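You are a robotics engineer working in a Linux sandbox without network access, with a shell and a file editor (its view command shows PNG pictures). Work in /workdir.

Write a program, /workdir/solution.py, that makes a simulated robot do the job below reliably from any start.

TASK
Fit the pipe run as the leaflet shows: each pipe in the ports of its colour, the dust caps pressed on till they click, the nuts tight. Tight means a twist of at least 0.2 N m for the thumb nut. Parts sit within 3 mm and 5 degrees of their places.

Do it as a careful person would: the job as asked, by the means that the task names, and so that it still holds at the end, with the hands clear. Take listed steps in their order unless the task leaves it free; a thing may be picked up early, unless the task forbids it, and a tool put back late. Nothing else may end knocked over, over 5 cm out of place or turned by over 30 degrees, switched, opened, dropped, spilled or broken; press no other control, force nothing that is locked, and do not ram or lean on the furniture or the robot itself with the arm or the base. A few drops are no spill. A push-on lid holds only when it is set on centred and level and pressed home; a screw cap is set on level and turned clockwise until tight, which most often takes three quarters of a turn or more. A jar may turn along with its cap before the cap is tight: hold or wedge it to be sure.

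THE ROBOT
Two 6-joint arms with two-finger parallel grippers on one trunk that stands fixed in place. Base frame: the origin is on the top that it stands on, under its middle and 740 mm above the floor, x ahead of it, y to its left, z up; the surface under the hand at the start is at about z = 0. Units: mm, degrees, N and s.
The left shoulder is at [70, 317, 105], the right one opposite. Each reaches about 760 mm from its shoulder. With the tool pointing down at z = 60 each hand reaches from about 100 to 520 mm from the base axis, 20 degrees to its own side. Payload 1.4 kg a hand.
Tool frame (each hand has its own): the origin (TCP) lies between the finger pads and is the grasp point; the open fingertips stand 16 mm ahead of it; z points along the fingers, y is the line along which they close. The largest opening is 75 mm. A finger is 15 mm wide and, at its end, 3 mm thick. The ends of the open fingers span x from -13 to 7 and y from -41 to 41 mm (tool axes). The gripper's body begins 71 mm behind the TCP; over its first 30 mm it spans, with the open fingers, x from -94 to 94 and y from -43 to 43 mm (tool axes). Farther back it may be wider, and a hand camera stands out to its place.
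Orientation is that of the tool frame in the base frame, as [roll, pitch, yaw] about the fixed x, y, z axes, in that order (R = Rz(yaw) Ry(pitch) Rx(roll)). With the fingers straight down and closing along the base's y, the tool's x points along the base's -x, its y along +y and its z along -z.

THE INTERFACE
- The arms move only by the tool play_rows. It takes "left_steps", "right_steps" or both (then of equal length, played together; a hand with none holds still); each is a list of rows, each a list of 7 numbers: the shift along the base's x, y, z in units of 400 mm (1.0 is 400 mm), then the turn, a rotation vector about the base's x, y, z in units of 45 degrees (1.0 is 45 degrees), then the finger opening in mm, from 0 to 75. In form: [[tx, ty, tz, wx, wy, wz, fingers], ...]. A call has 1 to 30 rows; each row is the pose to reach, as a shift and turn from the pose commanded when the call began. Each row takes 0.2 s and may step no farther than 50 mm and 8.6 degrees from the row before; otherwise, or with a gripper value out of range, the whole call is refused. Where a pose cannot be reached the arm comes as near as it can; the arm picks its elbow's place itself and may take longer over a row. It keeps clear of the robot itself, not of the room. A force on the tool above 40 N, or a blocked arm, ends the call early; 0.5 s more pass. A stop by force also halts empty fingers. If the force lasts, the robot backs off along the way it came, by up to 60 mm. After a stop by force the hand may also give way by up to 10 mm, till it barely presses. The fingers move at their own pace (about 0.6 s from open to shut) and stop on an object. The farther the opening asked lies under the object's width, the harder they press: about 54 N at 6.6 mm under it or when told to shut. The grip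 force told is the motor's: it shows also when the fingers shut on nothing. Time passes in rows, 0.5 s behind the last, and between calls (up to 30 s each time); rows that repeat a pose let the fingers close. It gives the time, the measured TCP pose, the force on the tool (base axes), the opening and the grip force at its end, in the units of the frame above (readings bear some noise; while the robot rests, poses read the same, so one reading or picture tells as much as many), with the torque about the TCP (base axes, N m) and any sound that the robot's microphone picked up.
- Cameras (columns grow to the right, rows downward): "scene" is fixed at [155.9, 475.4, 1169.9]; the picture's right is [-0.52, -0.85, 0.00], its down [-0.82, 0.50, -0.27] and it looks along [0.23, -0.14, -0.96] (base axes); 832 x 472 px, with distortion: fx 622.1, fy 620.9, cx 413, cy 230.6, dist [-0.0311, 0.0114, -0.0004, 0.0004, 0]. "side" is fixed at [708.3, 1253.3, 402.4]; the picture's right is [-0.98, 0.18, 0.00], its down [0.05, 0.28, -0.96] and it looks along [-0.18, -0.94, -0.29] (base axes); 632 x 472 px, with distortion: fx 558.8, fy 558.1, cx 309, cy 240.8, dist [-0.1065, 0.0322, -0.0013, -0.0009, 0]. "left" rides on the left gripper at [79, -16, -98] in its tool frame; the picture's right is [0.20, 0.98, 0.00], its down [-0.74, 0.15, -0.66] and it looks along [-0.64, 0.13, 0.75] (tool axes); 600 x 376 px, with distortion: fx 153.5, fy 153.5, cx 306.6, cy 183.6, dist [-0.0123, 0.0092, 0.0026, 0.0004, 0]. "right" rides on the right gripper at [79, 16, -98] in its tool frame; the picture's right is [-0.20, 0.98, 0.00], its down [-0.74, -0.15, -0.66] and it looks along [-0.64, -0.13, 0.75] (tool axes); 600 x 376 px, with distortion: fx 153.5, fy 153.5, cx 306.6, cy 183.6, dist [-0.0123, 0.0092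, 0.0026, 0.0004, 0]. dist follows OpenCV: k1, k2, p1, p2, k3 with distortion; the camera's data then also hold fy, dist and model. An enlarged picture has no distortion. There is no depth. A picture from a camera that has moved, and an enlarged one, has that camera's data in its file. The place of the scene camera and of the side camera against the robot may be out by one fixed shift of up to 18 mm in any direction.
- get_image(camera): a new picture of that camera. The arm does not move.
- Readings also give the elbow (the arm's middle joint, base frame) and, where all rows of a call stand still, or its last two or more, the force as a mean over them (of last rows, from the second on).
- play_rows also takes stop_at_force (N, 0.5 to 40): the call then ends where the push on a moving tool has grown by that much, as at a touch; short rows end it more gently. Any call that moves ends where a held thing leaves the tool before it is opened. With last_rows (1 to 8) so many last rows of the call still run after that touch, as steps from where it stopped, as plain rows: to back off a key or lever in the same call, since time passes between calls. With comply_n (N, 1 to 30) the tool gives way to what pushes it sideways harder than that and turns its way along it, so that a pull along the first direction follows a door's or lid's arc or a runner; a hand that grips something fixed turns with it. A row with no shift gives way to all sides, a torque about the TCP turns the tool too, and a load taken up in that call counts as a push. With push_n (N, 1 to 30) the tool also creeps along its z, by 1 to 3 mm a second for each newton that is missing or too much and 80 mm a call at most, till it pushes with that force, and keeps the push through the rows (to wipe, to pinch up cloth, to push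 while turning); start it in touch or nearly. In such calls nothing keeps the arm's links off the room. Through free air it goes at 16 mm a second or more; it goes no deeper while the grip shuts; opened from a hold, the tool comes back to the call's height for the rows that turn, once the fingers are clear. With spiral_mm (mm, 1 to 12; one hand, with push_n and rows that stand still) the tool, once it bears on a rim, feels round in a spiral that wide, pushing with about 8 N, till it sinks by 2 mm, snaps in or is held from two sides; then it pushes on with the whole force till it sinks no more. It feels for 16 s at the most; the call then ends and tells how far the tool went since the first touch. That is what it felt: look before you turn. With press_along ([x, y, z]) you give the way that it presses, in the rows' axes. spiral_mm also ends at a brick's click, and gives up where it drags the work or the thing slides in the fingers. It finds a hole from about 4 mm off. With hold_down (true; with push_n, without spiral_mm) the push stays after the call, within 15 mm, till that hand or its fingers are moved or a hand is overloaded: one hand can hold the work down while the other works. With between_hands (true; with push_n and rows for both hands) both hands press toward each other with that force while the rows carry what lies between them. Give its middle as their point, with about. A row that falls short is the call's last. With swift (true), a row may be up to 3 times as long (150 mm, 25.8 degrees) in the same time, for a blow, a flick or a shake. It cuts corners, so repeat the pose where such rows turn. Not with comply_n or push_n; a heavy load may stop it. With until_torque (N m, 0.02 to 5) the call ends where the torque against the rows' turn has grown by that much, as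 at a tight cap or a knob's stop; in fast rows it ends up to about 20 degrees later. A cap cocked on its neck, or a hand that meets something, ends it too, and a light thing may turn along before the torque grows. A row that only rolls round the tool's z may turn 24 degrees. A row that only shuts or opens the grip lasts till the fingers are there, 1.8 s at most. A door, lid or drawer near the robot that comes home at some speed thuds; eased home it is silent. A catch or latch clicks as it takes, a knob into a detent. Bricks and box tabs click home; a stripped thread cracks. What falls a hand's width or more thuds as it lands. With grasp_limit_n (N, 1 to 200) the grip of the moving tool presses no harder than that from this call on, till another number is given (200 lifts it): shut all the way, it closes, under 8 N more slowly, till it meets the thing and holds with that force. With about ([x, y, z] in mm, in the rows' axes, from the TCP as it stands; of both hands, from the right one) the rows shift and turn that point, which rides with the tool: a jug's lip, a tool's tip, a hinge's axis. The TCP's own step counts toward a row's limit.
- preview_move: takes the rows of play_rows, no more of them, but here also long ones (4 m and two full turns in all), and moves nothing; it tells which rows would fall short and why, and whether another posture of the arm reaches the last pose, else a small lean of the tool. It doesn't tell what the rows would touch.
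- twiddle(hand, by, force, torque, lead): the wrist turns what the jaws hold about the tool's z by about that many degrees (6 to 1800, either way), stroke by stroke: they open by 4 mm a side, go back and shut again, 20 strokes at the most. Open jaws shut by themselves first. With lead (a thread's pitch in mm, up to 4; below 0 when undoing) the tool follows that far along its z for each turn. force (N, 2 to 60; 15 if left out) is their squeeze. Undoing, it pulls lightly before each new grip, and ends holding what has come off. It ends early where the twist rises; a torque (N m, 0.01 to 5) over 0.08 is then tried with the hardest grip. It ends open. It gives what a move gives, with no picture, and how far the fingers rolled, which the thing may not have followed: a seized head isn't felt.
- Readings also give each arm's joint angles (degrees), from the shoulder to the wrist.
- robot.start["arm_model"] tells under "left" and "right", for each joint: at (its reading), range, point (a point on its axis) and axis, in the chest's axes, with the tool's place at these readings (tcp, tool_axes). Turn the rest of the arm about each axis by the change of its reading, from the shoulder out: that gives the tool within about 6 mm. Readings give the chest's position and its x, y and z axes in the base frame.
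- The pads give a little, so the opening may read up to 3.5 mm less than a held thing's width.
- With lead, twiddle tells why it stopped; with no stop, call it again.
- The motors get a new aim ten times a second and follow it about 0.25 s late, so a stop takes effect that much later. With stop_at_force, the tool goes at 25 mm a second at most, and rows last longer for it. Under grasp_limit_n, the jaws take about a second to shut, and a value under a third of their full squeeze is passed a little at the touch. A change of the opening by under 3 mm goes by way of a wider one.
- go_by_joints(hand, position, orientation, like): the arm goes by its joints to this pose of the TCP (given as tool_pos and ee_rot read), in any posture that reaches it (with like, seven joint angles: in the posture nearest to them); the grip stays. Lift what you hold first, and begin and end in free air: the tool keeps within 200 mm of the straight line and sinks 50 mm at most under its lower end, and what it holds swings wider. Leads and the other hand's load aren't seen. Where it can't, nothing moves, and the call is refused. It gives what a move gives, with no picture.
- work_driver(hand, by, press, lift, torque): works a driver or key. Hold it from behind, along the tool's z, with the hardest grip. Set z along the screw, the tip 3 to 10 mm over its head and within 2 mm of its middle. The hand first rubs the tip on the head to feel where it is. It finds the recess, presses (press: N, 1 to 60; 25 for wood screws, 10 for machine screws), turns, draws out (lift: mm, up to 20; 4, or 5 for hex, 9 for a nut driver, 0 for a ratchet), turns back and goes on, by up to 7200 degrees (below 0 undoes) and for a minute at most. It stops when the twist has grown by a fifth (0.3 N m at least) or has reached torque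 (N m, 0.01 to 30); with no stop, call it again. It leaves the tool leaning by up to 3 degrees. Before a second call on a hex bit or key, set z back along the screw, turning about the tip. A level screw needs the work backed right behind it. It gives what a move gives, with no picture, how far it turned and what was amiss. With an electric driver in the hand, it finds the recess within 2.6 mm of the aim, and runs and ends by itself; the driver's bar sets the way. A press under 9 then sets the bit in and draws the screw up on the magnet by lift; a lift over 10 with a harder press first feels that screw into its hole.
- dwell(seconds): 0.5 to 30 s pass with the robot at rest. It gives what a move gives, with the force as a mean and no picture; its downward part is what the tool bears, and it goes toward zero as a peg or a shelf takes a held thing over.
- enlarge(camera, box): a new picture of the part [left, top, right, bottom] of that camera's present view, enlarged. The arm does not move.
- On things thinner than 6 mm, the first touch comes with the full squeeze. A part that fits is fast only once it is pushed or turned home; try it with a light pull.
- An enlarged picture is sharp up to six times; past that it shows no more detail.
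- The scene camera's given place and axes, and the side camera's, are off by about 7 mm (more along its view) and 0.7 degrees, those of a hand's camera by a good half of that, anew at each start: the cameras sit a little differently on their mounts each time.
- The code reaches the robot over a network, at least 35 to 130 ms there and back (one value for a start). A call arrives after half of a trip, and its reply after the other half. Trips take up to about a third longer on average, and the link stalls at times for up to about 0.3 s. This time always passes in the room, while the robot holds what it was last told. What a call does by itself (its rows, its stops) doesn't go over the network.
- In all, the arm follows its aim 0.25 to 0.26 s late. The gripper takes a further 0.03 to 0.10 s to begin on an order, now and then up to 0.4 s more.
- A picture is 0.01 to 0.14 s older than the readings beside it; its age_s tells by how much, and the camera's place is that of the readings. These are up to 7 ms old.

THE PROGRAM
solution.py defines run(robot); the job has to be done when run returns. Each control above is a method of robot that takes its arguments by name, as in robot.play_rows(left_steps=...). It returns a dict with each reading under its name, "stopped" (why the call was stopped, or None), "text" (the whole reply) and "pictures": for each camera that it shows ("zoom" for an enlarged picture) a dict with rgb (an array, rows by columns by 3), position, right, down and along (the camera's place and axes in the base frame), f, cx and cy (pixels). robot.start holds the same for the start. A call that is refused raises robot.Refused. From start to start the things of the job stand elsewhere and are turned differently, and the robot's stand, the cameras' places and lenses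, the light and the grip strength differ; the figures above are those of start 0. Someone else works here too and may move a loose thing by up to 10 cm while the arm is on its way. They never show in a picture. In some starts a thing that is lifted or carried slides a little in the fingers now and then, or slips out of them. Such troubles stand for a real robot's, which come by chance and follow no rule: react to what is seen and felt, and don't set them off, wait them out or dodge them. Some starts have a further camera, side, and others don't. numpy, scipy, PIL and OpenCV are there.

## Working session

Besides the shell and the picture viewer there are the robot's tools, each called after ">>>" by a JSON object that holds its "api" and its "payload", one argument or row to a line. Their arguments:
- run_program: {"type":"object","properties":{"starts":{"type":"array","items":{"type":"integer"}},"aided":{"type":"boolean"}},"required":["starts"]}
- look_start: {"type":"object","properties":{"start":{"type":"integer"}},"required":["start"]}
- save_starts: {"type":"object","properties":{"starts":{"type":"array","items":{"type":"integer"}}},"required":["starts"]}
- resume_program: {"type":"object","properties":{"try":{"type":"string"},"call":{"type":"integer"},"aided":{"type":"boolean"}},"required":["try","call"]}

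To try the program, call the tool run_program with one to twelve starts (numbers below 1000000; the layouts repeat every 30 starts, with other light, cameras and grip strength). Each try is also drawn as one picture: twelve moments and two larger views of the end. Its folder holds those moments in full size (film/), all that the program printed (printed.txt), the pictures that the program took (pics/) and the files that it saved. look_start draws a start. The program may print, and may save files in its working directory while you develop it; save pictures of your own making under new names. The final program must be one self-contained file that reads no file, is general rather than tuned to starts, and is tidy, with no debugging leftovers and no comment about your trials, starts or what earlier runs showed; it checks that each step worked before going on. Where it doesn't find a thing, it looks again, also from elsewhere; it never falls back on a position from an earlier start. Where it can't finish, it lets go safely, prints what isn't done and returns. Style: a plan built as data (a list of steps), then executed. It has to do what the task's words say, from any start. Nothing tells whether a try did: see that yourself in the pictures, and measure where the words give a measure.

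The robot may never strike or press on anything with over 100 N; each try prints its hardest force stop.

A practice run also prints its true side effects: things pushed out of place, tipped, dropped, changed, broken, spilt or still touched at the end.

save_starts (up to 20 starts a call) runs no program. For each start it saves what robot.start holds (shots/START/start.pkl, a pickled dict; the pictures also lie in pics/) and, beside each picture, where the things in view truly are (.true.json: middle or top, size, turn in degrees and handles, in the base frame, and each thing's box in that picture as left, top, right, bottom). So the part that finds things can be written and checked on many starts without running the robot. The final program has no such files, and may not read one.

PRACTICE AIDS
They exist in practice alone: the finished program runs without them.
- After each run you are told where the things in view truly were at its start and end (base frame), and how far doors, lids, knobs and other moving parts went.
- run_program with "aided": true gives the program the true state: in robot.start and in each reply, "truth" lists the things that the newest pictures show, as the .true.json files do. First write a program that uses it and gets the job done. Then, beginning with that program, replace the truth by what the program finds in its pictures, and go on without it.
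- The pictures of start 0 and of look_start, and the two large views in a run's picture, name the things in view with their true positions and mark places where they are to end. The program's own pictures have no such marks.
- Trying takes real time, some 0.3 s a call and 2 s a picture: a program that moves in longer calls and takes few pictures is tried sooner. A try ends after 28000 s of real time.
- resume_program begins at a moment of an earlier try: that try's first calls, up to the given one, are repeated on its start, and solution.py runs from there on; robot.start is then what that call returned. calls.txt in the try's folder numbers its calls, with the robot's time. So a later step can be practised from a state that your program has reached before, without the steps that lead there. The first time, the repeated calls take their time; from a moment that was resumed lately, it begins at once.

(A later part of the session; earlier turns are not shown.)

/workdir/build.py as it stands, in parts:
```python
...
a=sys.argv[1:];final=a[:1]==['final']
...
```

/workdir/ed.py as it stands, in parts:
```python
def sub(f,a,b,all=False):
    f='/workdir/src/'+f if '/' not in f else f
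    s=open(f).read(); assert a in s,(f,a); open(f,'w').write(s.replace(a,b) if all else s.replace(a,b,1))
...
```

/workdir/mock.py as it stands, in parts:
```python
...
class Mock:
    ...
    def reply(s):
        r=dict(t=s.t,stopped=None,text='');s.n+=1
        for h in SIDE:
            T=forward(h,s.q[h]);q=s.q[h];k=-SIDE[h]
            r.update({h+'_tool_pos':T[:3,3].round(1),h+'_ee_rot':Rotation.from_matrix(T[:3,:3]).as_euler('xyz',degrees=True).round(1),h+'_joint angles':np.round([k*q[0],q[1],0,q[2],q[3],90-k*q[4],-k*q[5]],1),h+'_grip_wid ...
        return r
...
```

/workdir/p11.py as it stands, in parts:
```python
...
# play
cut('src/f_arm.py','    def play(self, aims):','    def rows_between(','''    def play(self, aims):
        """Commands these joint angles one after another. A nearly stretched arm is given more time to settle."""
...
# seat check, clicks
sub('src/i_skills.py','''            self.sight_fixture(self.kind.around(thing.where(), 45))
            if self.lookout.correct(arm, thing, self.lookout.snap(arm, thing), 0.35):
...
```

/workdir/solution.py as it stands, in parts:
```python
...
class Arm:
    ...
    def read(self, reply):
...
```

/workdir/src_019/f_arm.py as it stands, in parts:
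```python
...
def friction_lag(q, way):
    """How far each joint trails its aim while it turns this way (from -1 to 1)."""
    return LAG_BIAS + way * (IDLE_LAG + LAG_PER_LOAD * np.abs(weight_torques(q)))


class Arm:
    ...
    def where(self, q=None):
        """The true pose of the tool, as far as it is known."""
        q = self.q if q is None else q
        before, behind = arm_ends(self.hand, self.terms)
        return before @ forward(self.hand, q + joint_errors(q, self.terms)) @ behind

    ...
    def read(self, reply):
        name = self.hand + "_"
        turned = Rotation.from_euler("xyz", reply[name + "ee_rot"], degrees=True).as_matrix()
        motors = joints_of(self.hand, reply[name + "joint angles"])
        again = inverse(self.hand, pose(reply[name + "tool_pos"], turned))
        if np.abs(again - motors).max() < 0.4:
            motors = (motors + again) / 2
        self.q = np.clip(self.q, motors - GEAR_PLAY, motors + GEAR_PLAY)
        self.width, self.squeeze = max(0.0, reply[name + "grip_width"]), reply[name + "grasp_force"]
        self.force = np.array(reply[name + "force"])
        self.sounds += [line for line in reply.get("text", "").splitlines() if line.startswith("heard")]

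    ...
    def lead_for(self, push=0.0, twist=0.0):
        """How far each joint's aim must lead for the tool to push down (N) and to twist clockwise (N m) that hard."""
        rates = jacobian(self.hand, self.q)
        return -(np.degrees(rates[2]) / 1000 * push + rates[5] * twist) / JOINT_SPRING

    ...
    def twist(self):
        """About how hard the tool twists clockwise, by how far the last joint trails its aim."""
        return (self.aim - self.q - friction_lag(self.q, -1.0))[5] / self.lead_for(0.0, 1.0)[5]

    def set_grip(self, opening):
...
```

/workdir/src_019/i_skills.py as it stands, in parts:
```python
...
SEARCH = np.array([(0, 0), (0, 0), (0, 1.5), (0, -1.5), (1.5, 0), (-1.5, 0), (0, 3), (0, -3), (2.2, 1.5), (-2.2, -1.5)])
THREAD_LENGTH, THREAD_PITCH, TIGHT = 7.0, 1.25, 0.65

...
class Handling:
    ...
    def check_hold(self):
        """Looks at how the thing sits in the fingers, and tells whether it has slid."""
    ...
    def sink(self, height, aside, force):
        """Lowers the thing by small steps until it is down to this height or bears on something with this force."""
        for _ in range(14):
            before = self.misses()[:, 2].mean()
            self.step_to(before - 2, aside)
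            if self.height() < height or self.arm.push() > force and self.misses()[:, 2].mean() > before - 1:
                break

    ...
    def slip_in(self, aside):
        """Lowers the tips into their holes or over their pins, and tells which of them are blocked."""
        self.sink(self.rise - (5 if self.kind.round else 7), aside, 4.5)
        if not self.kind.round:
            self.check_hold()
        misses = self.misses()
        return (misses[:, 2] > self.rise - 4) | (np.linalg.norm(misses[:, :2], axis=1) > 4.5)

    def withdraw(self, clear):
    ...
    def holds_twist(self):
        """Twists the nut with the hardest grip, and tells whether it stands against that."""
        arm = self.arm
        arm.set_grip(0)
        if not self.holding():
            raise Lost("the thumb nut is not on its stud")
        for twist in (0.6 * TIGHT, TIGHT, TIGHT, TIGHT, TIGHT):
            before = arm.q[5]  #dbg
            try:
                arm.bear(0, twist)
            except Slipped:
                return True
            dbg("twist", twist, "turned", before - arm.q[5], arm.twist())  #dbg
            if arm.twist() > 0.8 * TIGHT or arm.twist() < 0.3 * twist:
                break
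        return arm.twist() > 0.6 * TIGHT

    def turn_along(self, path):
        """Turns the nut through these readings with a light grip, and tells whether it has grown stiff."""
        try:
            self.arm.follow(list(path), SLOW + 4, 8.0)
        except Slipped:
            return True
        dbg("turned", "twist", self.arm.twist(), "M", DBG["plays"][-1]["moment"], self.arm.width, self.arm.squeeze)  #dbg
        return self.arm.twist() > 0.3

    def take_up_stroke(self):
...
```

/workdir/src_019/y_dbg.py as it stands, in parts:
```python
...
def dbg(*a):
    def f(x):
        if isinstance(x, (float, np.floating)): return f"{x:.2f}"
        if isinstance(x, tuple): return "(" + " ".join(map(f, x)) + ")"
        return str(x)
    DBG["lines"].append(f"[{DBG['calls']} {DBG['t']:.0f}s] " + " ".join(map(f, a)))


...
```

```bash
cd /workdir && sed -n 1,195p src/h_plan.py
```

```text
# ---------------------------------------------------------------- choosing how to take a thing and where to put it

LOOK_FROM, LOOK_CLOSE, LIFT, HOVER = 50.0, 20.0, 28.0, 18.0
LONGEST_STROKE, STROKE_STEP = 195.0, 7.5


class Holds:
    """Every way in which one arm could hold a thing at some poses: a cost, with extra added, for each pose and each grip.

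    The hand must be able to go up by rise, to draw back by back and to turn the thing by rolls.
    Whether there is room for that is checked only on demand."""

    def __init__(self, space, grips, poses, extra=0.0, rise=LIFT, back=LOOK_FROM, rolls=()):
        self.space, self.grips, self.poses, self.moves = space, grips, poses, (rise, back, rolls)
        self.cost = extra + np.zeros((len(poses), len(grips.poses)))
        self.checked = np.zeros(self.cost.shape, bool)
        at = np.nonzero(np.isfinite(self.cost))
        tools, corners = poses[at[0]] @ grips.poses[at[1]], space.corners
        clear = (tools[:, 2, :3] @ corners[:, :3].T + tools[:, 2, 3:] - corners[:, 3]).min(1) > -1
        self.cost[at[0][~clear], at[1][~clear]] = np.inf
        at, tools = (at[0][clear], at[1][clear]), tools[clear]
        joints = self.stages(*at)
        room, steady = joint_room(joints).min(0), np.abs(joints - joints[0]).max((0, -1)) < 90
        reach = np.linalg.norm(tools[:, :2, 3] - arm_foot(space.arm.hand)[:2], axis=-1)
        cost = np.maximum(0, 12 - room) / 4 + (reach / 400) ** 2 + np.maximum(0, 180 - reach) / 15 + np.abs(joints[0, :, 5]) / 200
        for q in space.arm.bad_postures:
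            cost += 5 * (np.abs(joints - q).max(-1) < 10).any(0)
        self.cost[at] += np.where((room > 1.5) & steady, cost, np.inf)

    def stages(self, pose_index, grip_index):
        """The readings that the arm goes through with these holds."""
        (rise, back, rolls), T, held = self.moves, self.poses[pose_index], self.grips.poses[grip_index]
        tool = T @ held
        stages = [tool, backed(tool, back / 2), backed(tool, back), raised(tool, rise / 2), raised(tool, rise)]
        return self.space.arm.joints(np.array(stages + [T @ flat_pose(0, 0, 0, roll) @ held for roll in rolls]))

    def check(self, grip_index):
        """Adds the cost of a tight fit to the best pose for this grip, and tells whether that had been done before."""
        at = self.cost[:, grip_index].argmin(), grip_index
        if self.checked[at]:
            return True
        self.checked[at], least = True, np.inf
        for q in self.stages(*at):
            fingers, bulk, floor = self.space.gaps(q)
            least = min(least, fingers, bulk, 3 * floor)
            if min(fingers, bulk) < 0.5:
                self.cost[at] = np.inf
                break
        self.cost[at] += 0.7 * max(0.0, 7 - least)
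        return False


class Carry:
    """The cheapest way, if under limit, for one arm to take a thing with one of some holds and to leave it with another."""

    def __init__(self, thing, start, end, limit=np.inf):
        self.thing, self.arm, self.grips, self.cost = thing, start.space.arm, start.grips, np.inf
        total = self.grips.costs + start.cost.min(0) + end.cost.min(0)
        while total.min() < limit:
            best = total.argmin()
            if start.check(best) and end.check(best):
                self.cost, self.grip = total[best], self.grips.poses[best]
                self.turn = thing.kind.turns[start.cost[:, best].argmin()]
                self.goal = end.poses[end.cost[:, best].argmin()]
                return
            total[best] = self.grips.costs[best] + start.cost[:, best].min() + end.cost[:, best].min()


def free_spots(space, fixture, kind, count):
    """Some upright poses on the bench with room all round, each with a cost for a part that may fall or roll there."""
    chance, found = np.random.default_rng(count), []
    points = place(fixture.where(), np.c_[BENCH_AREA, np.zeros(len(BENCH_AREA))])
    reach = np.min([np.linalg.norm(points - arm_foot(hand), axis=1) for hand in SIDE], 0)
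    points = points[(reach > 170) & (reach < 470) & (points[:, 0] > 60) & (BENCH_AREA[:, 1] > -270)]
    for x, y, _ in points[chance.integers(len(points), size=8 * count)]:
        T = flat_pose(x, y, kind.stand, chance.uniform(0, 180))
        gap = space.obstacles.gap(place_balls(T, kind.balls), 80.0) if len(found) < count else 0.0
        if gap > 18:
            found.append((T, (80 - gap) / 8))
    return sorted(found, key=lambda spot: spot[1])


def spot_for_held(scene, fixture, thing, width):
    """The best pose on the bench at which the arm can let the thing go, held as it is."""
    kind, grips = thing.kind, Grips(width, LET_GO, [(inv(thing.pose), 0.0)])
    space, best, least = Space(scene, thing.parent, grips.opening, (thing,)), None, np.inf
    for T, cramped in free_spots(space, fixture, kind, 120):
        way = np.linalg.norm(T[:3, 3] - thing.where()[:3, 3]) / 200
        holds = Holds(space, grips, T @ kind.drops, kind.drop_costs[:, None] + way + cramped / 2)
        while holds.cost.min() < least:
            if holds.check(0):
                best, least = holds.poses[holds.cost.argmin()], holds.cost.min()
    if best is None:
        raise Trouble(f"no room to set the {kind.name} down")
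    return best


class Planner:
    """Finds the best way to bring one thing to its seat, or with no seat out of the way, as if some others were gone."""

    def __init__(self, scene, fixture, thing, caution, seat=None, without=()):
        self.scene, self.fixture, self.thing, self.kind, self.seat = scene, fixture, thing, thing.kind, seat
        self.caution = caution
        self.spaces = lru_cache(lambda opening: [Space(scene, arm, opening, (thing, *without), None, caution) for arm in scene.arms])
        self.neighbours = [t for t in scene.things if t.parent is None and t not in (fixture, thing, *without)]
        self.upright = np.where(self.kind.drop_costs < SPRAWL_COST, self.kind.drop_costs, np.inf)
        self.starts = self.holds_at(thing.where(), self.kind.families)
        self.ends = seat and [Holds(space, self.kind.grips, fixture.where() @ seat.pose @ self.kind.turns,
                                    np.where(self.kind.square, 0, np.inf), seat.rise + HOVER, LIFT, seat.rolls)
                              for space in self.spaces(self.kind.width + 2 * LET_GO)]
        self.direct = seat and self.cheapest(self.starts, self.ends)

    def holds_at(self, T, families):
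        """The holds of each arm, first those of the first family."""
        return [Holds(space, grips, T @ self.kind.turns) for grips in families for space in self.spaces(grips.opening)]

    def cheapest(self, starts, ends, limit=np.inf):
        return min((Carry(self.thing, start, end, limit) for start, end in zip(starts, ends)), key=lambda carry: carry.cost)

    def to_spot(self, all_starts, T, extra, limit):
        """The cheapest carry from these holds to a free spot, if under limit, with an extra cost for each way to let go there."""
        best = None
        for start in all_starts:
            wanted = extra[:, None] + start.grips.costs + start.cost.min(0) < limit
            if wanted.any():
                end = Holds(start.space, start.grips, T @ self.kind.drops, np.where(wanted, extra[:, None], np.inf))
                carry = Carry(self.thing, start, end, limit)
                if carry.cost < limit:
                    best, limit = carry, carry.cost
        return best

    def onward(self, T, carry, limit):
        """What it costs to go on from this spot after a carry to it: to the seat, or first to turn the thing further up."""
        if tilt_of(carry.goal) > 45:
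            better = np.where(self.kind.drop_costs < SPRAWL_COST * round(tilt_of(carry.goal) / 90), self.kind.drop_costs, np.inf)
            carry = self.to_spot(self.holds_at(self.kind.tipped(carry.goal), self.kind.families[1:]), T, better, limit)
            return carry.cost if carry else np.inf
        between = self.holds_at(T, [self.kind.grips])
        return self.cheapest(between, self.ends or between, limit).cost

    def relay(self):
        """The first carry of a way over a free spot, or None where that is no better than going straight."""
        first, limit = None, self.direct.cost - 7 if self.seat else np.inf
        if limit < 4 or np.isinf(self.cheapest(self.starts, self.starts).cost):
            return None
        for count, extra in ((60, self.upright), (180, self.upright), (120, self.kind.drop_costs)):
            for T, cramped in free_spots(self.starts[0].space, self.fixture, self.kind, count):
                there = self.to_spot(self.starts, T, extra + cramped * ((extra > 0) | (self.seat is None)), limit - 2)
                total = there.cost + self.onward(T, there, limit - there.cost) if there else np.inf
                if total < limit:
                    first, limit = there, total
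            if np.isfinite(limit):
                break
        return first

    def near(self, thing):
        """How near another thing lies to the way that this one goes up from where it is and down onto its seat."""
        way = [raised(self.thing.where(), by) for by in (20, 35, 50)]
        way += [raised(self.fixture.where() @ self.seat.pose, by) for by in np.linspace(0, self.seat.rise + HOVER, 8)]
        balls = np.vstack([place_balls(T, self.kind.balls) for T in way])
        return Obstacles([(thing.kind.solids, thing.where(), 0.0)]).gap(balls, 150.0)

    def hardship(self):
        """The cost of the easiest hold where the thing lies and of that at its seat; endless if the thing itself has no room."""
        if any(self.near(thing) < 1.5 for thing in self.neighbours):
            return np.inf
        return (self.cheapest(self.starts, self.starts).cost + self.cheapest(self.ends, self.ends).cost) / 2

    def clearing(self):
        """A carry that takes a neighbour out of the way, or None where that would not make things much easier."""
        def without(*others):
            return Planner(self.scene, self.fixture, self.thing, self.caution, self.seat, others).hardship()
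        hardship = self.hardship()
        near = sorted((thing for thing in self.neighbours if self.near(thing) < 130), key=self.near)
        if hardship > 9 and near and without(*near) < hardship - 6:
            for thing in sorted(near, key=without):
                carry = Planner(self.scene, self.fixture, thing, self.caution).relay()
                if carry:
                    return carry
        return None


def best_carry(scene, fixture, things, seat):
    """The carry to do now for the sake of one of these things, and whether it ends at the seat."""
    for caution in CAUTIONS:
        for planner in sorted((Planner(scene, fixture, thing, caution, seat) for thing in things), key=lambda p: p.direct.cost):
            first = planner.clearing() or planner.relay()
            dbg("plan", planner.kind.name, CAUTIONS.index(caution), "direct", planner.direct.arm.hand, planner.direct.cost, "first", first and (first.thing.kind.name, first.arm.hand, first.cost))  #dbg
            if first or np.isfinite(planner.direct.cost):
                return first or planner.direct, first is None
    raise Trouble(f"no way found to bring the {things[0].kind.name} to its place")
```

```bash
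cd /workdir && grep -E "carry|TROUBLE|STOPPED" runs/019_start47/log.txt | sed -n 10,22p | cut -c1-190; grep -E "carry|TROUBLE|STOPPED" runs/019_start60/log.txt | sed -n 1,22p | cut -c1-190; cat src/e_space.py
```

```text
[351 524s] carry yellow pipe left 0 [0. 0. 0.] [-21.   0.   7.] from [343. 311.  35.] to [304.  73.  58.] tilt 0.06
[390 568s] carry blue pipe left 0 [0. 0. 0.] [-21.   0.   7.] from [341. 350.  39.] to [334.  73.  58.] tilt 0.07
[434 619s] carry red pipe left 0 [ 7.99 -7.99 -0.56] [-21.97  -0.96   6.86] from [342. 387.  38.] to [274.  74.  58.] tilt 0.07
[475 667s] carry brown block left 0 [  0. -36.   0.] [10.71  0.   27.06] from [ 325. -141.    0.] to [305. 119.  58.] tilt 0.07
[516 716s] carry brown block right 0 [ 15.9  -15.9   -2.23] [53.52 -4.77 26.64] from [  51. -154.   -0.] to [144.  35.   0.] tilt 0.00
[527 740s] STOPPED stopped in row 1 (right hand): the force on the tool passed its limit at 40 N (the readings are from after the stop); the commanded pose is now the measured one [0.5 1.2 2
[528 740s] TROUBLE Trouble the right arm was stopped: stopped in row 1 (right hand): the force on the tool passed its limit at 40 N (the readings are from after the stop); the commanded pose
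[555 808s] carry brown block right 0 [16.  0.  0.] [28.   -4.41 25.38] from [  53. -153.    0.] to [104. -25.   0.] tilt 0.00
[562 838s] STOPPED None [0.9 0.3 2.5] 35.50 ["hed as far as the arm can: row 3 (row 3: the arm would meet the robot's body; short by 5.0 mm and 0.0 degrees)"]
[563 839s] TROUBLE Trouble the right arm was stopped: it came too near the robot itself
[590 903s] carry brown block right 0 [16.  0.  0.] [28.   -4.41 25.38] from [  53. -154.    0.] to [104.  -5.   0.] tilt 0.00
[597 936s] STOPPED None [2.2 1.2 2.7] 35.70 ["hed as far as the arm can: row 3 (row 3: the arm would meet the robot's body; short by 4.0 mm and 0.0 degrees)"]
[598 937s] TROUBLE Trouble the right arm was stopped: it came too near the robot itself
[55 54s] carry dust cap left 0 [  0. -44.   0.] [-6.25  0.   20.87] from [309.  64.  -0.] to [646. 399.  34.] tilt 0.02
[60 66s] TROUBLE Lost the dust cap is not where it was
[83 122s] carry dust cap left 0 [  0. -36.   0.] [-5.29  0.   21.56] from [248. 102.   0.] to [647. 398.  34.] tilt 0.04
[125 189s] carry dust cap left 0 [ 0. -4.  0.] [-0.63  0.   20.95] from [365.  15.  -0.] to [439. 188.  34.] tilt 0.02
[168 242s] carry dust cap left 0 [ 0. 24.  0.] [ 3.66  0.   20.91] from [ 13. 165.   0.] to [560. 484.  34.] tilt 0.02
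[205 305s] carry dust cap left 0 [ 0. 12.  0.] [ 1.87  0.   21.07] from [137. 376.   0.] to [352. 275.  34.] tilt 0.03
[210 319s] STOPPED None [ 0.6 -1.3  2.1] 31.90 ["hed as far as the arm can: row 2 (row 2: the arm would meet the robot's body; short by 9.0 mm and 0.0 degrees)"]
[211 320s] TROUBLE Trouble the left arm was stopped: it came too near the robot itself
[234 372s] carry dust cap left 0 [0. 4. 0.] [ 0.63  0.   20.77] from [137. 376.   0.] to [352. 275.  34.] tilt 0.02
[236 395s] STOPPED None [-0.1  2.   1.8] 31.70 ["d as far as the arm can: row 21 (row 21: the arm would meet the robot's body; short by 2.0 mm and 9.0 degrees)"]
[237 396s] TROUBLE Trouble the left arm was stopped: it came too near the robot itself
[280 514s] carry dust cap left 0 [ 0. 24.  0.] [ 3.66  0.   20.91] from [137. 376.   0.] to [352. 275.  34.] tilt 0.02
[285 536s] STOPPED None [ 3.8 -3.1  0.6] 31.60 ["hed as far as the arm can: row 4 (row 4: the arm would meet the robot's body; short by 7.0 mm and 0.0 degrees)"]
[287 536s] TROUBLE Trouble the left arm was stopped: it came too near the robot itself
[311 596s] carry dust cap left 0 [ 0. 32.  0.] [ 4.77  0.   20.4 ] from [138. 377.   0.] to [353. 275.  34.] tilt 0.03
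[388 714s] carry black block left 0 [  0. -28.   0.] [-4.23  0.   21.91] from [ 387. -109.   -0.] to [532. 369.  40.] tilt 0.02
[433 765s] carry black block left 0 [  0. -20.   0.] [28.92  0.   21.93] from [363. 190.  -0.] to [468. 305.  40.] tilt 0.02
[481 818s] carry yellow pipe left 0 [ 39.74 -15.34  -5.58] [-22.93  -4.33   5.15] from [698. 484.  37.] to [231. 435.  39.] tilt 0.00
[520 873s] carry yellow pipe left 0 [-7.99 -7.99  0.56] [-8.97  0.96  6.86] from [231. 438.  39.] to [500. 337.  58.] tilt 0.03
[559 919s] carry blue pipe left 0 [ 47.68 -15.05  -6.7 ] [-22.93  -5.     4.5 ] from [722. 509.  40.] to [289.  39.  39.] tilt 0.00
[585 965s] carry blue pipe left 0 [-16.   0.   0.] [-21.     1.93   6.73] from [287.  42.  39.] to [522. 316.  58.] tilt 0.03
[631 1018s] carry red pipe left 0 [  0. -32.   0.] [-85.71   0.     5.94] from [641. 335.  36.] to [479. 357.  58.] tilt 0.03


# ---------------------------------------------------------------- keeping clear

POLE = [post(-8, 0, 0, 75, 56), Rod((-8, 0, 0), (-110, 0, 800), 34)]
ARM_FOOT = [box((-33, 43), (-105, 105), (0, 63)), post(0, 0, 0, 145, 53)]
# From the most careful to the boldest: the berth given to the arms' feet, and how much less than usual to what is by the fingers.
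CAUTIONS = ((11.0, 0.0), (5.0, 0.0), (-1.0, 0.0), (-8.0, 0.0), (-8.0, 3.0), (-8.0, 6.0))
JOINT_WEIGHTS = np.array([1.0, 1.3, 1.0, 0.6, 0.6, 0.3])


class Obstacles:
    """Boxes and cylinders, from a list of (solids, pose, the berth that they are to be given)."""

    def __init__(self, scene):
        parts = [(T, berth, *solid.bounds()) for solids, T, berth in scene for solid in solids]
        parts = [(T @ inner, half, is_round, berth) for T, berth, inner, half, is_round in parts if half.min() > 0.6]
        self.frames, self.half, self.round, self.berth = (np.array(column) for column in zip(*parts))

    def distances(self, points, rows=slice(None)):
        """From each obstacle to each point."""
        frames, half = self.frames[rows], self.half[rows, None, :]
        local = np.abs((points - frames[:, None, :3, 3]) @ frames[:, :3, :3])
        is_round = self.round[rows]
        local[is_round, :, 0] = np.hypot(local[is_round, :, 0], local[is_round, :, 1])
        local -= half
        local[is_round, :, 1] = -99
        return np.sqrt((np.maximum(local, 0) ** 2).sum(-1)) + np.minimum(local.max(-1), 0) - self.berth[rows, None]

    def gap(self, balls, enough=25.0):
        """The least gap to any of the balls, if under enough."""
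        middle = balls[:, :3].mean(0)
        reach = (np.linalg.norm(balls[:, :3] - middle, axis=1) + balls[:, 3]).max()
        near = np.nonzero(self.distances(middle[None])[:, 0] < reach + enough)[0]
        return min(enough, (self.distances(balls[:, :3], near) - balls[:, 3]).min()) if len(near) else enough


def place_balls(T, balls):
    return np.c_[place(T, balls[:, :3]), balls[:, 3]]


def berth_of(scene, thing):
    """A loose thing is less well known than a fitted one, and a pipe that stands outside the tray topples at a touch."""
    if thing.parent is not None or thing.kind is FIXTURE:
        return 4.0 * (thing.kind is LEAFLET)
    T, trays = thing.where(), [t.where() for t in scene.things if t.kind is TRAY]
    stowed = any((np.abs(place(inv(tray) @ T, thing.kind.tips)[:, :2]) < TRAY.high[:2]).all() for tray in trays)
    return 9.0 if thing.kind.stand and tilt_of(T) < 30 and not stowed else 2.0


class Space:
    """The room that one arm has while the other rests, with its fingers at some opening and perhaps a load between them."""

    def __init__(self, scene, arm, opening, ignore=(), load=None, caution=CAUTIONS[0]):
        self.arm, (foot_berth, self.leeway) = arm, caution
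        around = [(t.kind.solids, t.where(), berth_of(scene, t)) for t in scene.things if t not in ignore and t.parent is not arm]
        around += [(POLE, np.eye(4), 6.0)]
        for each in scene.arms:
            around.append((ARM_FOOT, arm_ends(each.hand, each.terms)[0] @ pose(arm_foot(each.hand)), foot_berth))
            if each is not arm:
                tool = each.where(each.rest)
                balls = np.vstack([each.link_balls(each.rest), place_balls(tool, gripper_balls(each.hand, 0)[-6:])])
                around += [([post(x, y, z - r, z + r, r) for x, y, z, r in balls], np.eye(4), 20.0),
                           ([box((-94, 12), (-50, 50), (-90, 16))], tool, 20.0)]
        self.obstacles = Obstacles(around)
        balls = gripper_balls(arm.hand, opening)
        self.corners = balls[(balls[:, 2] > 15) | (balls[:, 2] < -55)]
        self.groups = [balls[balls[:, 2] > -20], balls[balls[:, 2] <= -20]] + ([] if load is None else [load])

    def gaps(self, q):
        """The room around the fingers, that around the rest of the arm with its load, and the height over the bench."""
        T, links = self.arm.where(q), self.arm.link_balls(q)
        fingers, *rest = [place_balls(T, balls) for balls in self.groups]
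        hand = np.vstack([fingers] + rest)
        own = np.linalg.norm(hand[::3, None, :3] - links[None, :4, :3], axis=-1) - hand[::3, None, 3] - links[:4, 3]
        bulk = min([own.min()] + [self.obstacles.gap(balls) for balls in rest + [links[2:]]])
        return np.array([self.obstacles.gap(fingers) + self.leeway, bulk, (hand[:, 2] - hand[:, 3]).min()])

    def gap(self, q):
        """The room for travel, for which a third of the height over the bench counts."""
        return (self.gaps(q) * (1, 1, 1 / 3)).min() if joint_room(q) > -1 else -99.0

    def open_between(self, a, b, margin):
        steps = self.arm.rows_between(a, b, 22.0, 6.0)[:-1]
        return all(self.gap(q) >= margin for q in steps[len(steps) // 2::-1] + steps[len(steps) // 2 + 1:]) if steps else True

    def gate(self, q):
        """Readings a little above or behind q at which the arm has room all round, or as much as can be had."""
        T, first = self.arm.where(q), self.gap(q)
        best, most = q, first
        for by in (12, 25, 45, 70):
            for other in self.arm.joints(np.array([raised(T, by), backed(T, by)])):
                if most < 16 and self.gap(other) > most + 2 and self.open_between(q, other, first - 1):
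                    best, most = other, self.gap(other)
        return best

    def route(self, start, goal):
        """Joint readings to pass on a short way from start to goal that keeps clear of everything."""
        room = max(2.0, min(self.gap(start), self.gap(goal)) - 1.5)
        for margin in (min(room, 14.0), min(room, 7.0), 2.0):
            way = self.by_stopovers(start, goal, margin) or self.by_trees(start, goal, margin)
            if way:
                return way
        raise Trouble(f"no free way for the {self.arm.hand} arm")

    def stopovers(self, start, goal):
        """Postures raised above the straight way and drawn in toward the arm's foot."""
        hand, found = self.arm.hand, []
        for share in (0.0, 0.5, 1.0):
            q = start + share * (goal - start)
            T, inward = forward(hand, q), -turn((0, 0, q[0]))[:, 0]
            found += [inverse(hand, shifted(T, up * UP + back * inward)) for up in (25, 55, 95, 150) for back in (0, 70, 160)]
            found.append(np.r_[q[0], HOME[1:5], q[5]])
        return [np.clip(q, JOINT_LOW + 3, JOINT_HIGH - 3) for q in found if np.isfinite(q).all()]

    def by_stopovers(self, start, goal, margin):
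        """The straight way if it is free, or else the shortest free one over some stopovers, or None."""
        if self.open_between(start, goal, margin):
            return [goal]
        nodes = np.array([start, goal] + [q for q in self.stopovers(start, goal) if self.gap(q) >= margin + 4])
        lengths, checked = np.linalg.norm((nodes[:, None] - nodes) * JOINT_WEIGHTS, axis=-1) + 4, set()
        for _ in range(60):
            before, way = dijkstra(lengths, indices=0, return_predecessors=True)[1], [1]
            if before[1] < 0:
                break
            while way[0] != 0:
                way.insert(0, before[way[0]])
            for i, j in zip(way, way[1:]):
                if (i, j) not in checked and not self.open_between(nodes[i], nodes[j], margin):
                    lengths[i, j] = lengths[j, i] = np.inf
                    break
                checked.add((i, j))
            else:
                return list(nodes[way[1:]])
        return None

    def by_trees(self, start, goal, margin):
        """A way found by growing a tree of free ways from each end toward postures drawn at random, or None."""
        chance, likely, trees = np.random.default_rng(0), self.stopovers(start, goal), ([[start]], [[goal]])

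        def is_free(q):
            wrist = chain(self.arm.hand, q)[1][4] - arm_foot(self.arm.hand)
            return wrist @ turn((0, 0, q[0]))[:, 0] > 70 and self.gap(q) >= margin + 1

        def grow(tree, target):
            way = min(tree, key=lambda each: np.linalg.norm((each[-1] - target) * JOINT_WEIGHTS))
            tree.append(way + list(itertools.takewhile(is_free, self.arm.rows_between(way[-1], target, 22.0, 6.0)))[-1:])
            return tree[-1][-1]
        for attempt in range(500):
            first, second = trees[::(-1) ** attempt]
            target = likely[chance.integers(len(likely))] + chance.normal(0, (25, 14, 16, 22, 14, 60))
            reached = grow(first, np.clip(target, JOINT_LOW + 6, JOINT_HIGH - 6))
            if np.allclose(grow(second, reached), reached):
                return self.shortened(trees[0][-1] + trees[1][-1][-2::-1], margin)
        return None

    def shortened(self, way, margin):
        """The readings of a way after its first, without those that can be passed by."""
        if len(way) < 3:
            return way[1:]
        onward = next((k for k in range(len(way) - 1, 1, -1) if self.open_between(way[0], way[k], margin)), 1)
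        return [way[onward]] + self.shortened(way[onward:], margin)
```

```bash
cd /workdir && cat > p12.py <<'E'
from ed import sub
sub('src/f_arm.py','''        self.force = np.array(reply[name + "force"])
''','''        self.moment = np.array(reply[name + "moment"])
        self.force = np.array(reply[name + "force"])  #dbg
''')
sub('src/f_arm.py','''        """About how hard the tool twists clockwise, by how far the last joint trails its aim."""
        return (self.aim - self.q - friction_lag(self.q, -1.0))[5] / self.lead_for(0.0, 1.0)[5]
''','''        """About how hard the tool twists clockwise: the lesser of the torque read and of what the last joint's lag tells."""
        by_lag = (self.aim - self.q - friction_lag(self.q, -1.0))[5] / self.lead_for(0.0, 1.0)[5]
        return min(by_lag, -self.moment @ self.where()[:3, 2])
''')
sub('src/i_skills.py','THREAD_LENGTH, THREAD_PITCH, TIGHT = 7.0, 1.25, 0.65','''THREAD_LENGTH, THREAD_PITCH = 7.0, 1.25
# Twists in N m. What the wrist tells includes about 0.1 of its own friction, so TIGHT is about twice what the nut needs.
STIFF, TIGHT, TIGHTENING = 0.25, 0.5, (0.45, 0.7, 0.7, 0.8, 0.8, 0.9, 0.9, 1.0, 1.0, 1.0)''')
sub('src/i_skills.py','''        for twist in (0.6 * TIGHT, TIGHT, TIGHT, TIGHT, TIGHT):
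''','''        for twist in TIGHTENING:
''')
sub('src/i_skills.py','''            dbg("twist", twist, "turned", before - arm.q[5], arm.twist())  #dbg
            if arm.twist() > 0.8 * TIGHT or arm.twist() < 0.3 * twist:
                break
        return arm.twist() > 0.6 * TIGHT
''','''            dbg("twist", twist, "turned", before - arm.q[5], "lag", (arm.q - arm.aim)[5], arm.twist())  #dbg
            if arm.twist() > TIGHT or arm.twist() < 0.25 * twist:
                break
        return arm.twist() > 0.85 * TIGHT
''')
sub('src/i_skills.py','return self.arm.twist() > 0.3\n','return self.arm.twist() > STIFF\n')
sub('src/i_skills.py','''        self.sink(self.rise - (5 if self.kind.round else 7), aside, 4.5)
        if not self.kind.round:
            self.check_hold()
        misses = self.misses()
        return (misses[:, 2] > self.rise - 4) | (np.linalg.norm(misses[:, :2], axis=1) > 4.5)
''','''        entered = self.rise - (6 if self.kind.round else 4)
        self.sink(entered - 3, aside, 4.5)
        if not self.kind.round:
            self.check_hold()
        misses = self.misses()
        return (misses[:, 2] > entered) | (np.linalg.norm(misses[:, :2], axis=1) > 4.5)
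''')
sub('src/h_plan.py','''            cost += 5 * (np.abs(joints - q).max(-1) < 10).any(0)
''','''            apart = np.abs(joints - q).max(-1).min(0)
            cost += 6 * (apart < 10) + 4 * (apart < 18)
''')
E
python3 p12.py && grep -n "\.force" src/*.py | grep -v "#dbg" ; grep -n "moment\|force" mock.py src/y_dbg.py | cut -c1-200; cat t21.py | head -40
```

```text
src/y_dbg.py:32:    DBG["plays"].append(dict(call=DBG["calls"], h=arm.hand, t=reply["t"], aim=arm.aim.copy(), q=arm.q.copy(), force=arm.force, moment=reply.get(arm.hand + "_moment"), width=arm.width,
mock.py:12:            r.update({h+'_tool_pos':T[:3,3].round(1),h+'_ee_rot':Rotation.from_matrix(T[:3,:3]).as_euler('xyz',degrees=True).round(1),h+'_joint angles':np.round([k*q[0],q[1],0,q[2],q[3],90-
src/y_dbg.py:32:    DBG["plays"].append(dict(call=DBG["calls"], h=arm.hand, t=reply["t"], aim=arm.aim.copy(), q=arm.q.copy(), force=arm.force, moment=reply.get(arm.hand + "_moment"), width=arm.width,
# dry run of the skills with the kinematic mock and vision switched off
from t19 import *
exec(open('src/z_run.py').read())
real_fit=fit_body
fit_body=lambda v,s,g,*a,**k: Fit(g,np.eye(6),1.,50.)
import t19,dev;dev.fit_body=fit_body
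for s in map(int,sys.argv[1:]):
    job=true_job(s,Fitter);m=job.arms[0].robot._robot
    for a in job.arms: m.q[a.hand]=a.q.copy();a.anchor()
    Lookout.correct=lambda *a,**k:True;Seeker.seek=lambda *a:None
    Arm.twist=lambda a:0.7*(a.grip==0);Handling.catch_thread=(lambda old:lambda h,a:old(h,a)&False)(Handling.catch_thread)
    pr=m.play_rows
    def play_rows(**k):
        r=pr(**k)
        for h in SIDE:
            w=job.handling.width if job.handling else 0
            if r[h+"_grip_width"]<w: r[h+"_grip_width"]=w-1;r[h+"_grasp_force"]=50
        r['text']='heard: snap';return r
    m.play_rows=play_rows;os.chdir('/tmp');t0=time.time()
    try:
      for _,seats,skill in PLAN:
        for seat in seats:
            if any(p.kind is seat.kind and p.parent is None for p in job.parts): m.cur=seat.kind;job.fill(seat,skill)
    except Exception: print(traceback.format_exc()[-900:])
    open('/tmp/dry.txt','w').write('\n'.join(DBG['lines']));print(s,m.t,m.n,time.time()-t0,[l[:150] for l in DBG['lines'] if 'TROUBLE' in l or 'RIM' in l][:5]);DBG['lines'].clear();os.chdir('/workdir')
```

```bash
cd /workdir; cat build.py; python3 build.py final && cp solution.py /tmp/final.py && python3 build.py && cat > lint.py <<'E'
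import ast,sys,re,collections,builtins
src=open(sys.argv[1]).read();tree=ast.parse(src)
words=collections.Counter(re.findall(r'[A-Za-z_]\w*',re.sub(r'"""[\s\S]*?"""|#.*','',src)))
loads=collections.Counter(n.id for n in ast.walk(tree) if isinstance(n,ast.Name) and isinstance(n.ctx,ast.Load))
attrs=collections.Counter(n.attr for n in ast.walk(tree) if isinstance(n,ast.Attribute) and isinstance(n.ctx,ast.Load))
for n in tree.body:
    names=[]
    if isinstance(n,(ast.FunctionDef,ast.ClassDef)): names=[n.name]
    elif isinstance(n,ast.Assign): names=[m.id for t in n.targets for m in ast.walk(t) if isinstance(m,ast.Name)]
    elif isinstance(n,(ast.Import,ast.ImportFrom)): names=[(a.asname or a.name).split('.')[0] for a in n.names]
    for x in names:
        if not loads[x]: print('unused global',x)
for c in ast.walk(tree):
    if isinstance(c,ast.ClassDef):
        for f in c.body:
            if isinstance(f,ast.FunctionDef) and not f.name.startswith('__') and not attrs[f.name]: print('unused method',c.name,f.name)
    if isinstance(c,ast.Attribute) and isinstance(c.ctx,ast.Store) and not attrs[c.attr]: print('unused attr',c.attr,c.lineno)
    if isinstance(c,ast.FunctionDef):
        L={n.id for n in ast.walk(c) if isinstance(n,ast.Name) and isinstance(n.ctx,ast.Load)}
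        S={n.id for n in ast.walk(c) if isinstance(n,ast.Name) and isinstance(n.ctx,ast.Store)}|{a.arg for a in c.args.args}|{h.name for h in ast.walk(c) if isinstance(h,ast.ExceptHandler) and h.name}
        for x in S-L-{'_','self'}: print('unused local',c.name,x)
allS={n.id for n in ast.walk(tree) if isinstance(n,ast.Name) and isinstance(n.ctx,ast.Store)}|{n.arg for n in ast.walk(tree) if isinstance(n,ast.arg)}|{n.name for n in ast.walk(tree) if isinstance(n,(ast.FunctionDef,ast.ClassDef,ast.ExceptHandler))}|{(a.asname or a.name).split('.')[0] for n in ast.walk(tree) if isinstance(n,(ast.Import,ast.ImportFrom)) for a in n.names}
print('undefined',[x for x in loads if x not in allS and not hasattr(builtins,x)])
stored={c.attr for c in ast.walk(tree) if isinstance(c,ast.Attribute) and isinstance(c.ctx,ast.Store)}|allS
print('long lines',[(i+1,len(l)) for i,l in enumerate(src.splitlines()) if len(l)>132]);print(len(src.splitlines()),'lines')
E
python3 lint.py /tmp/final.py; grep -n "dbg\|DBG\|open(\|print(" /tmp/final.py
```

```text
import sys,glob,pickle,base64
# python3 build.py [tail.py|final] [rundir call]: library + tail -> solution.py ; with rundir+call embeds that snapshot as RESUME
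a=sys.argv[1:];final=a[:1]==['final']
files=sorted(glob.glob('/workdir/src/[a-%s]_*.py'%('x' if final else 'y')))
src=''.join(open(f).read() for f in files)
if not final:
    if len(a)>2:
        S=pickle.load(open(f'/workdir/runs/{a[1]}/log.pkl','rb'))['snaps'][int(a[2])];print(S[0])
        src+=f"\nRESUME = base64.b64decode({base64.b64encode(S[1])!r})\nDBG['calls'] = {int(a[2])}\n"
    else: src+="\nRESUME = None\n"
src+=open(a[0] if a and not final else '/workdir/src/z_run.py').read()
if final: src=''.join(l for l in src.splitlines(True) if '#dbg' not in l)
open('/workdir/solution.py','w').write(src);compile(src,'solution.py','exec');print(len(src.splitlines()),'lines')
2625 lines
2771 lines
unused global run
unused local outline eye
unused local reaches trouble
undefined []
long lines [(682, 134), (747, 134), (792, 140), (795, 137), (816, 133), (842, 137), (844, 134), (862, 140), (872, 140), (1250, 143), (1399, 134), (1500, 133), (1519, 133), (1561, 139), (1718, 135), (1806, 133), (1811, 140), (1845, 133), (1967, 133), (2149, 134)]
2625 lines
2596:                print(f"While standing back: {trouble}.")
2623:        print(f"Stopped, since {trouble}.")
2625:    print("Not done: " + "; ".join(dict.fromkeys(name for name, _, _ in todo)) + "." if todo else "The pipe run is fitted.")
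```

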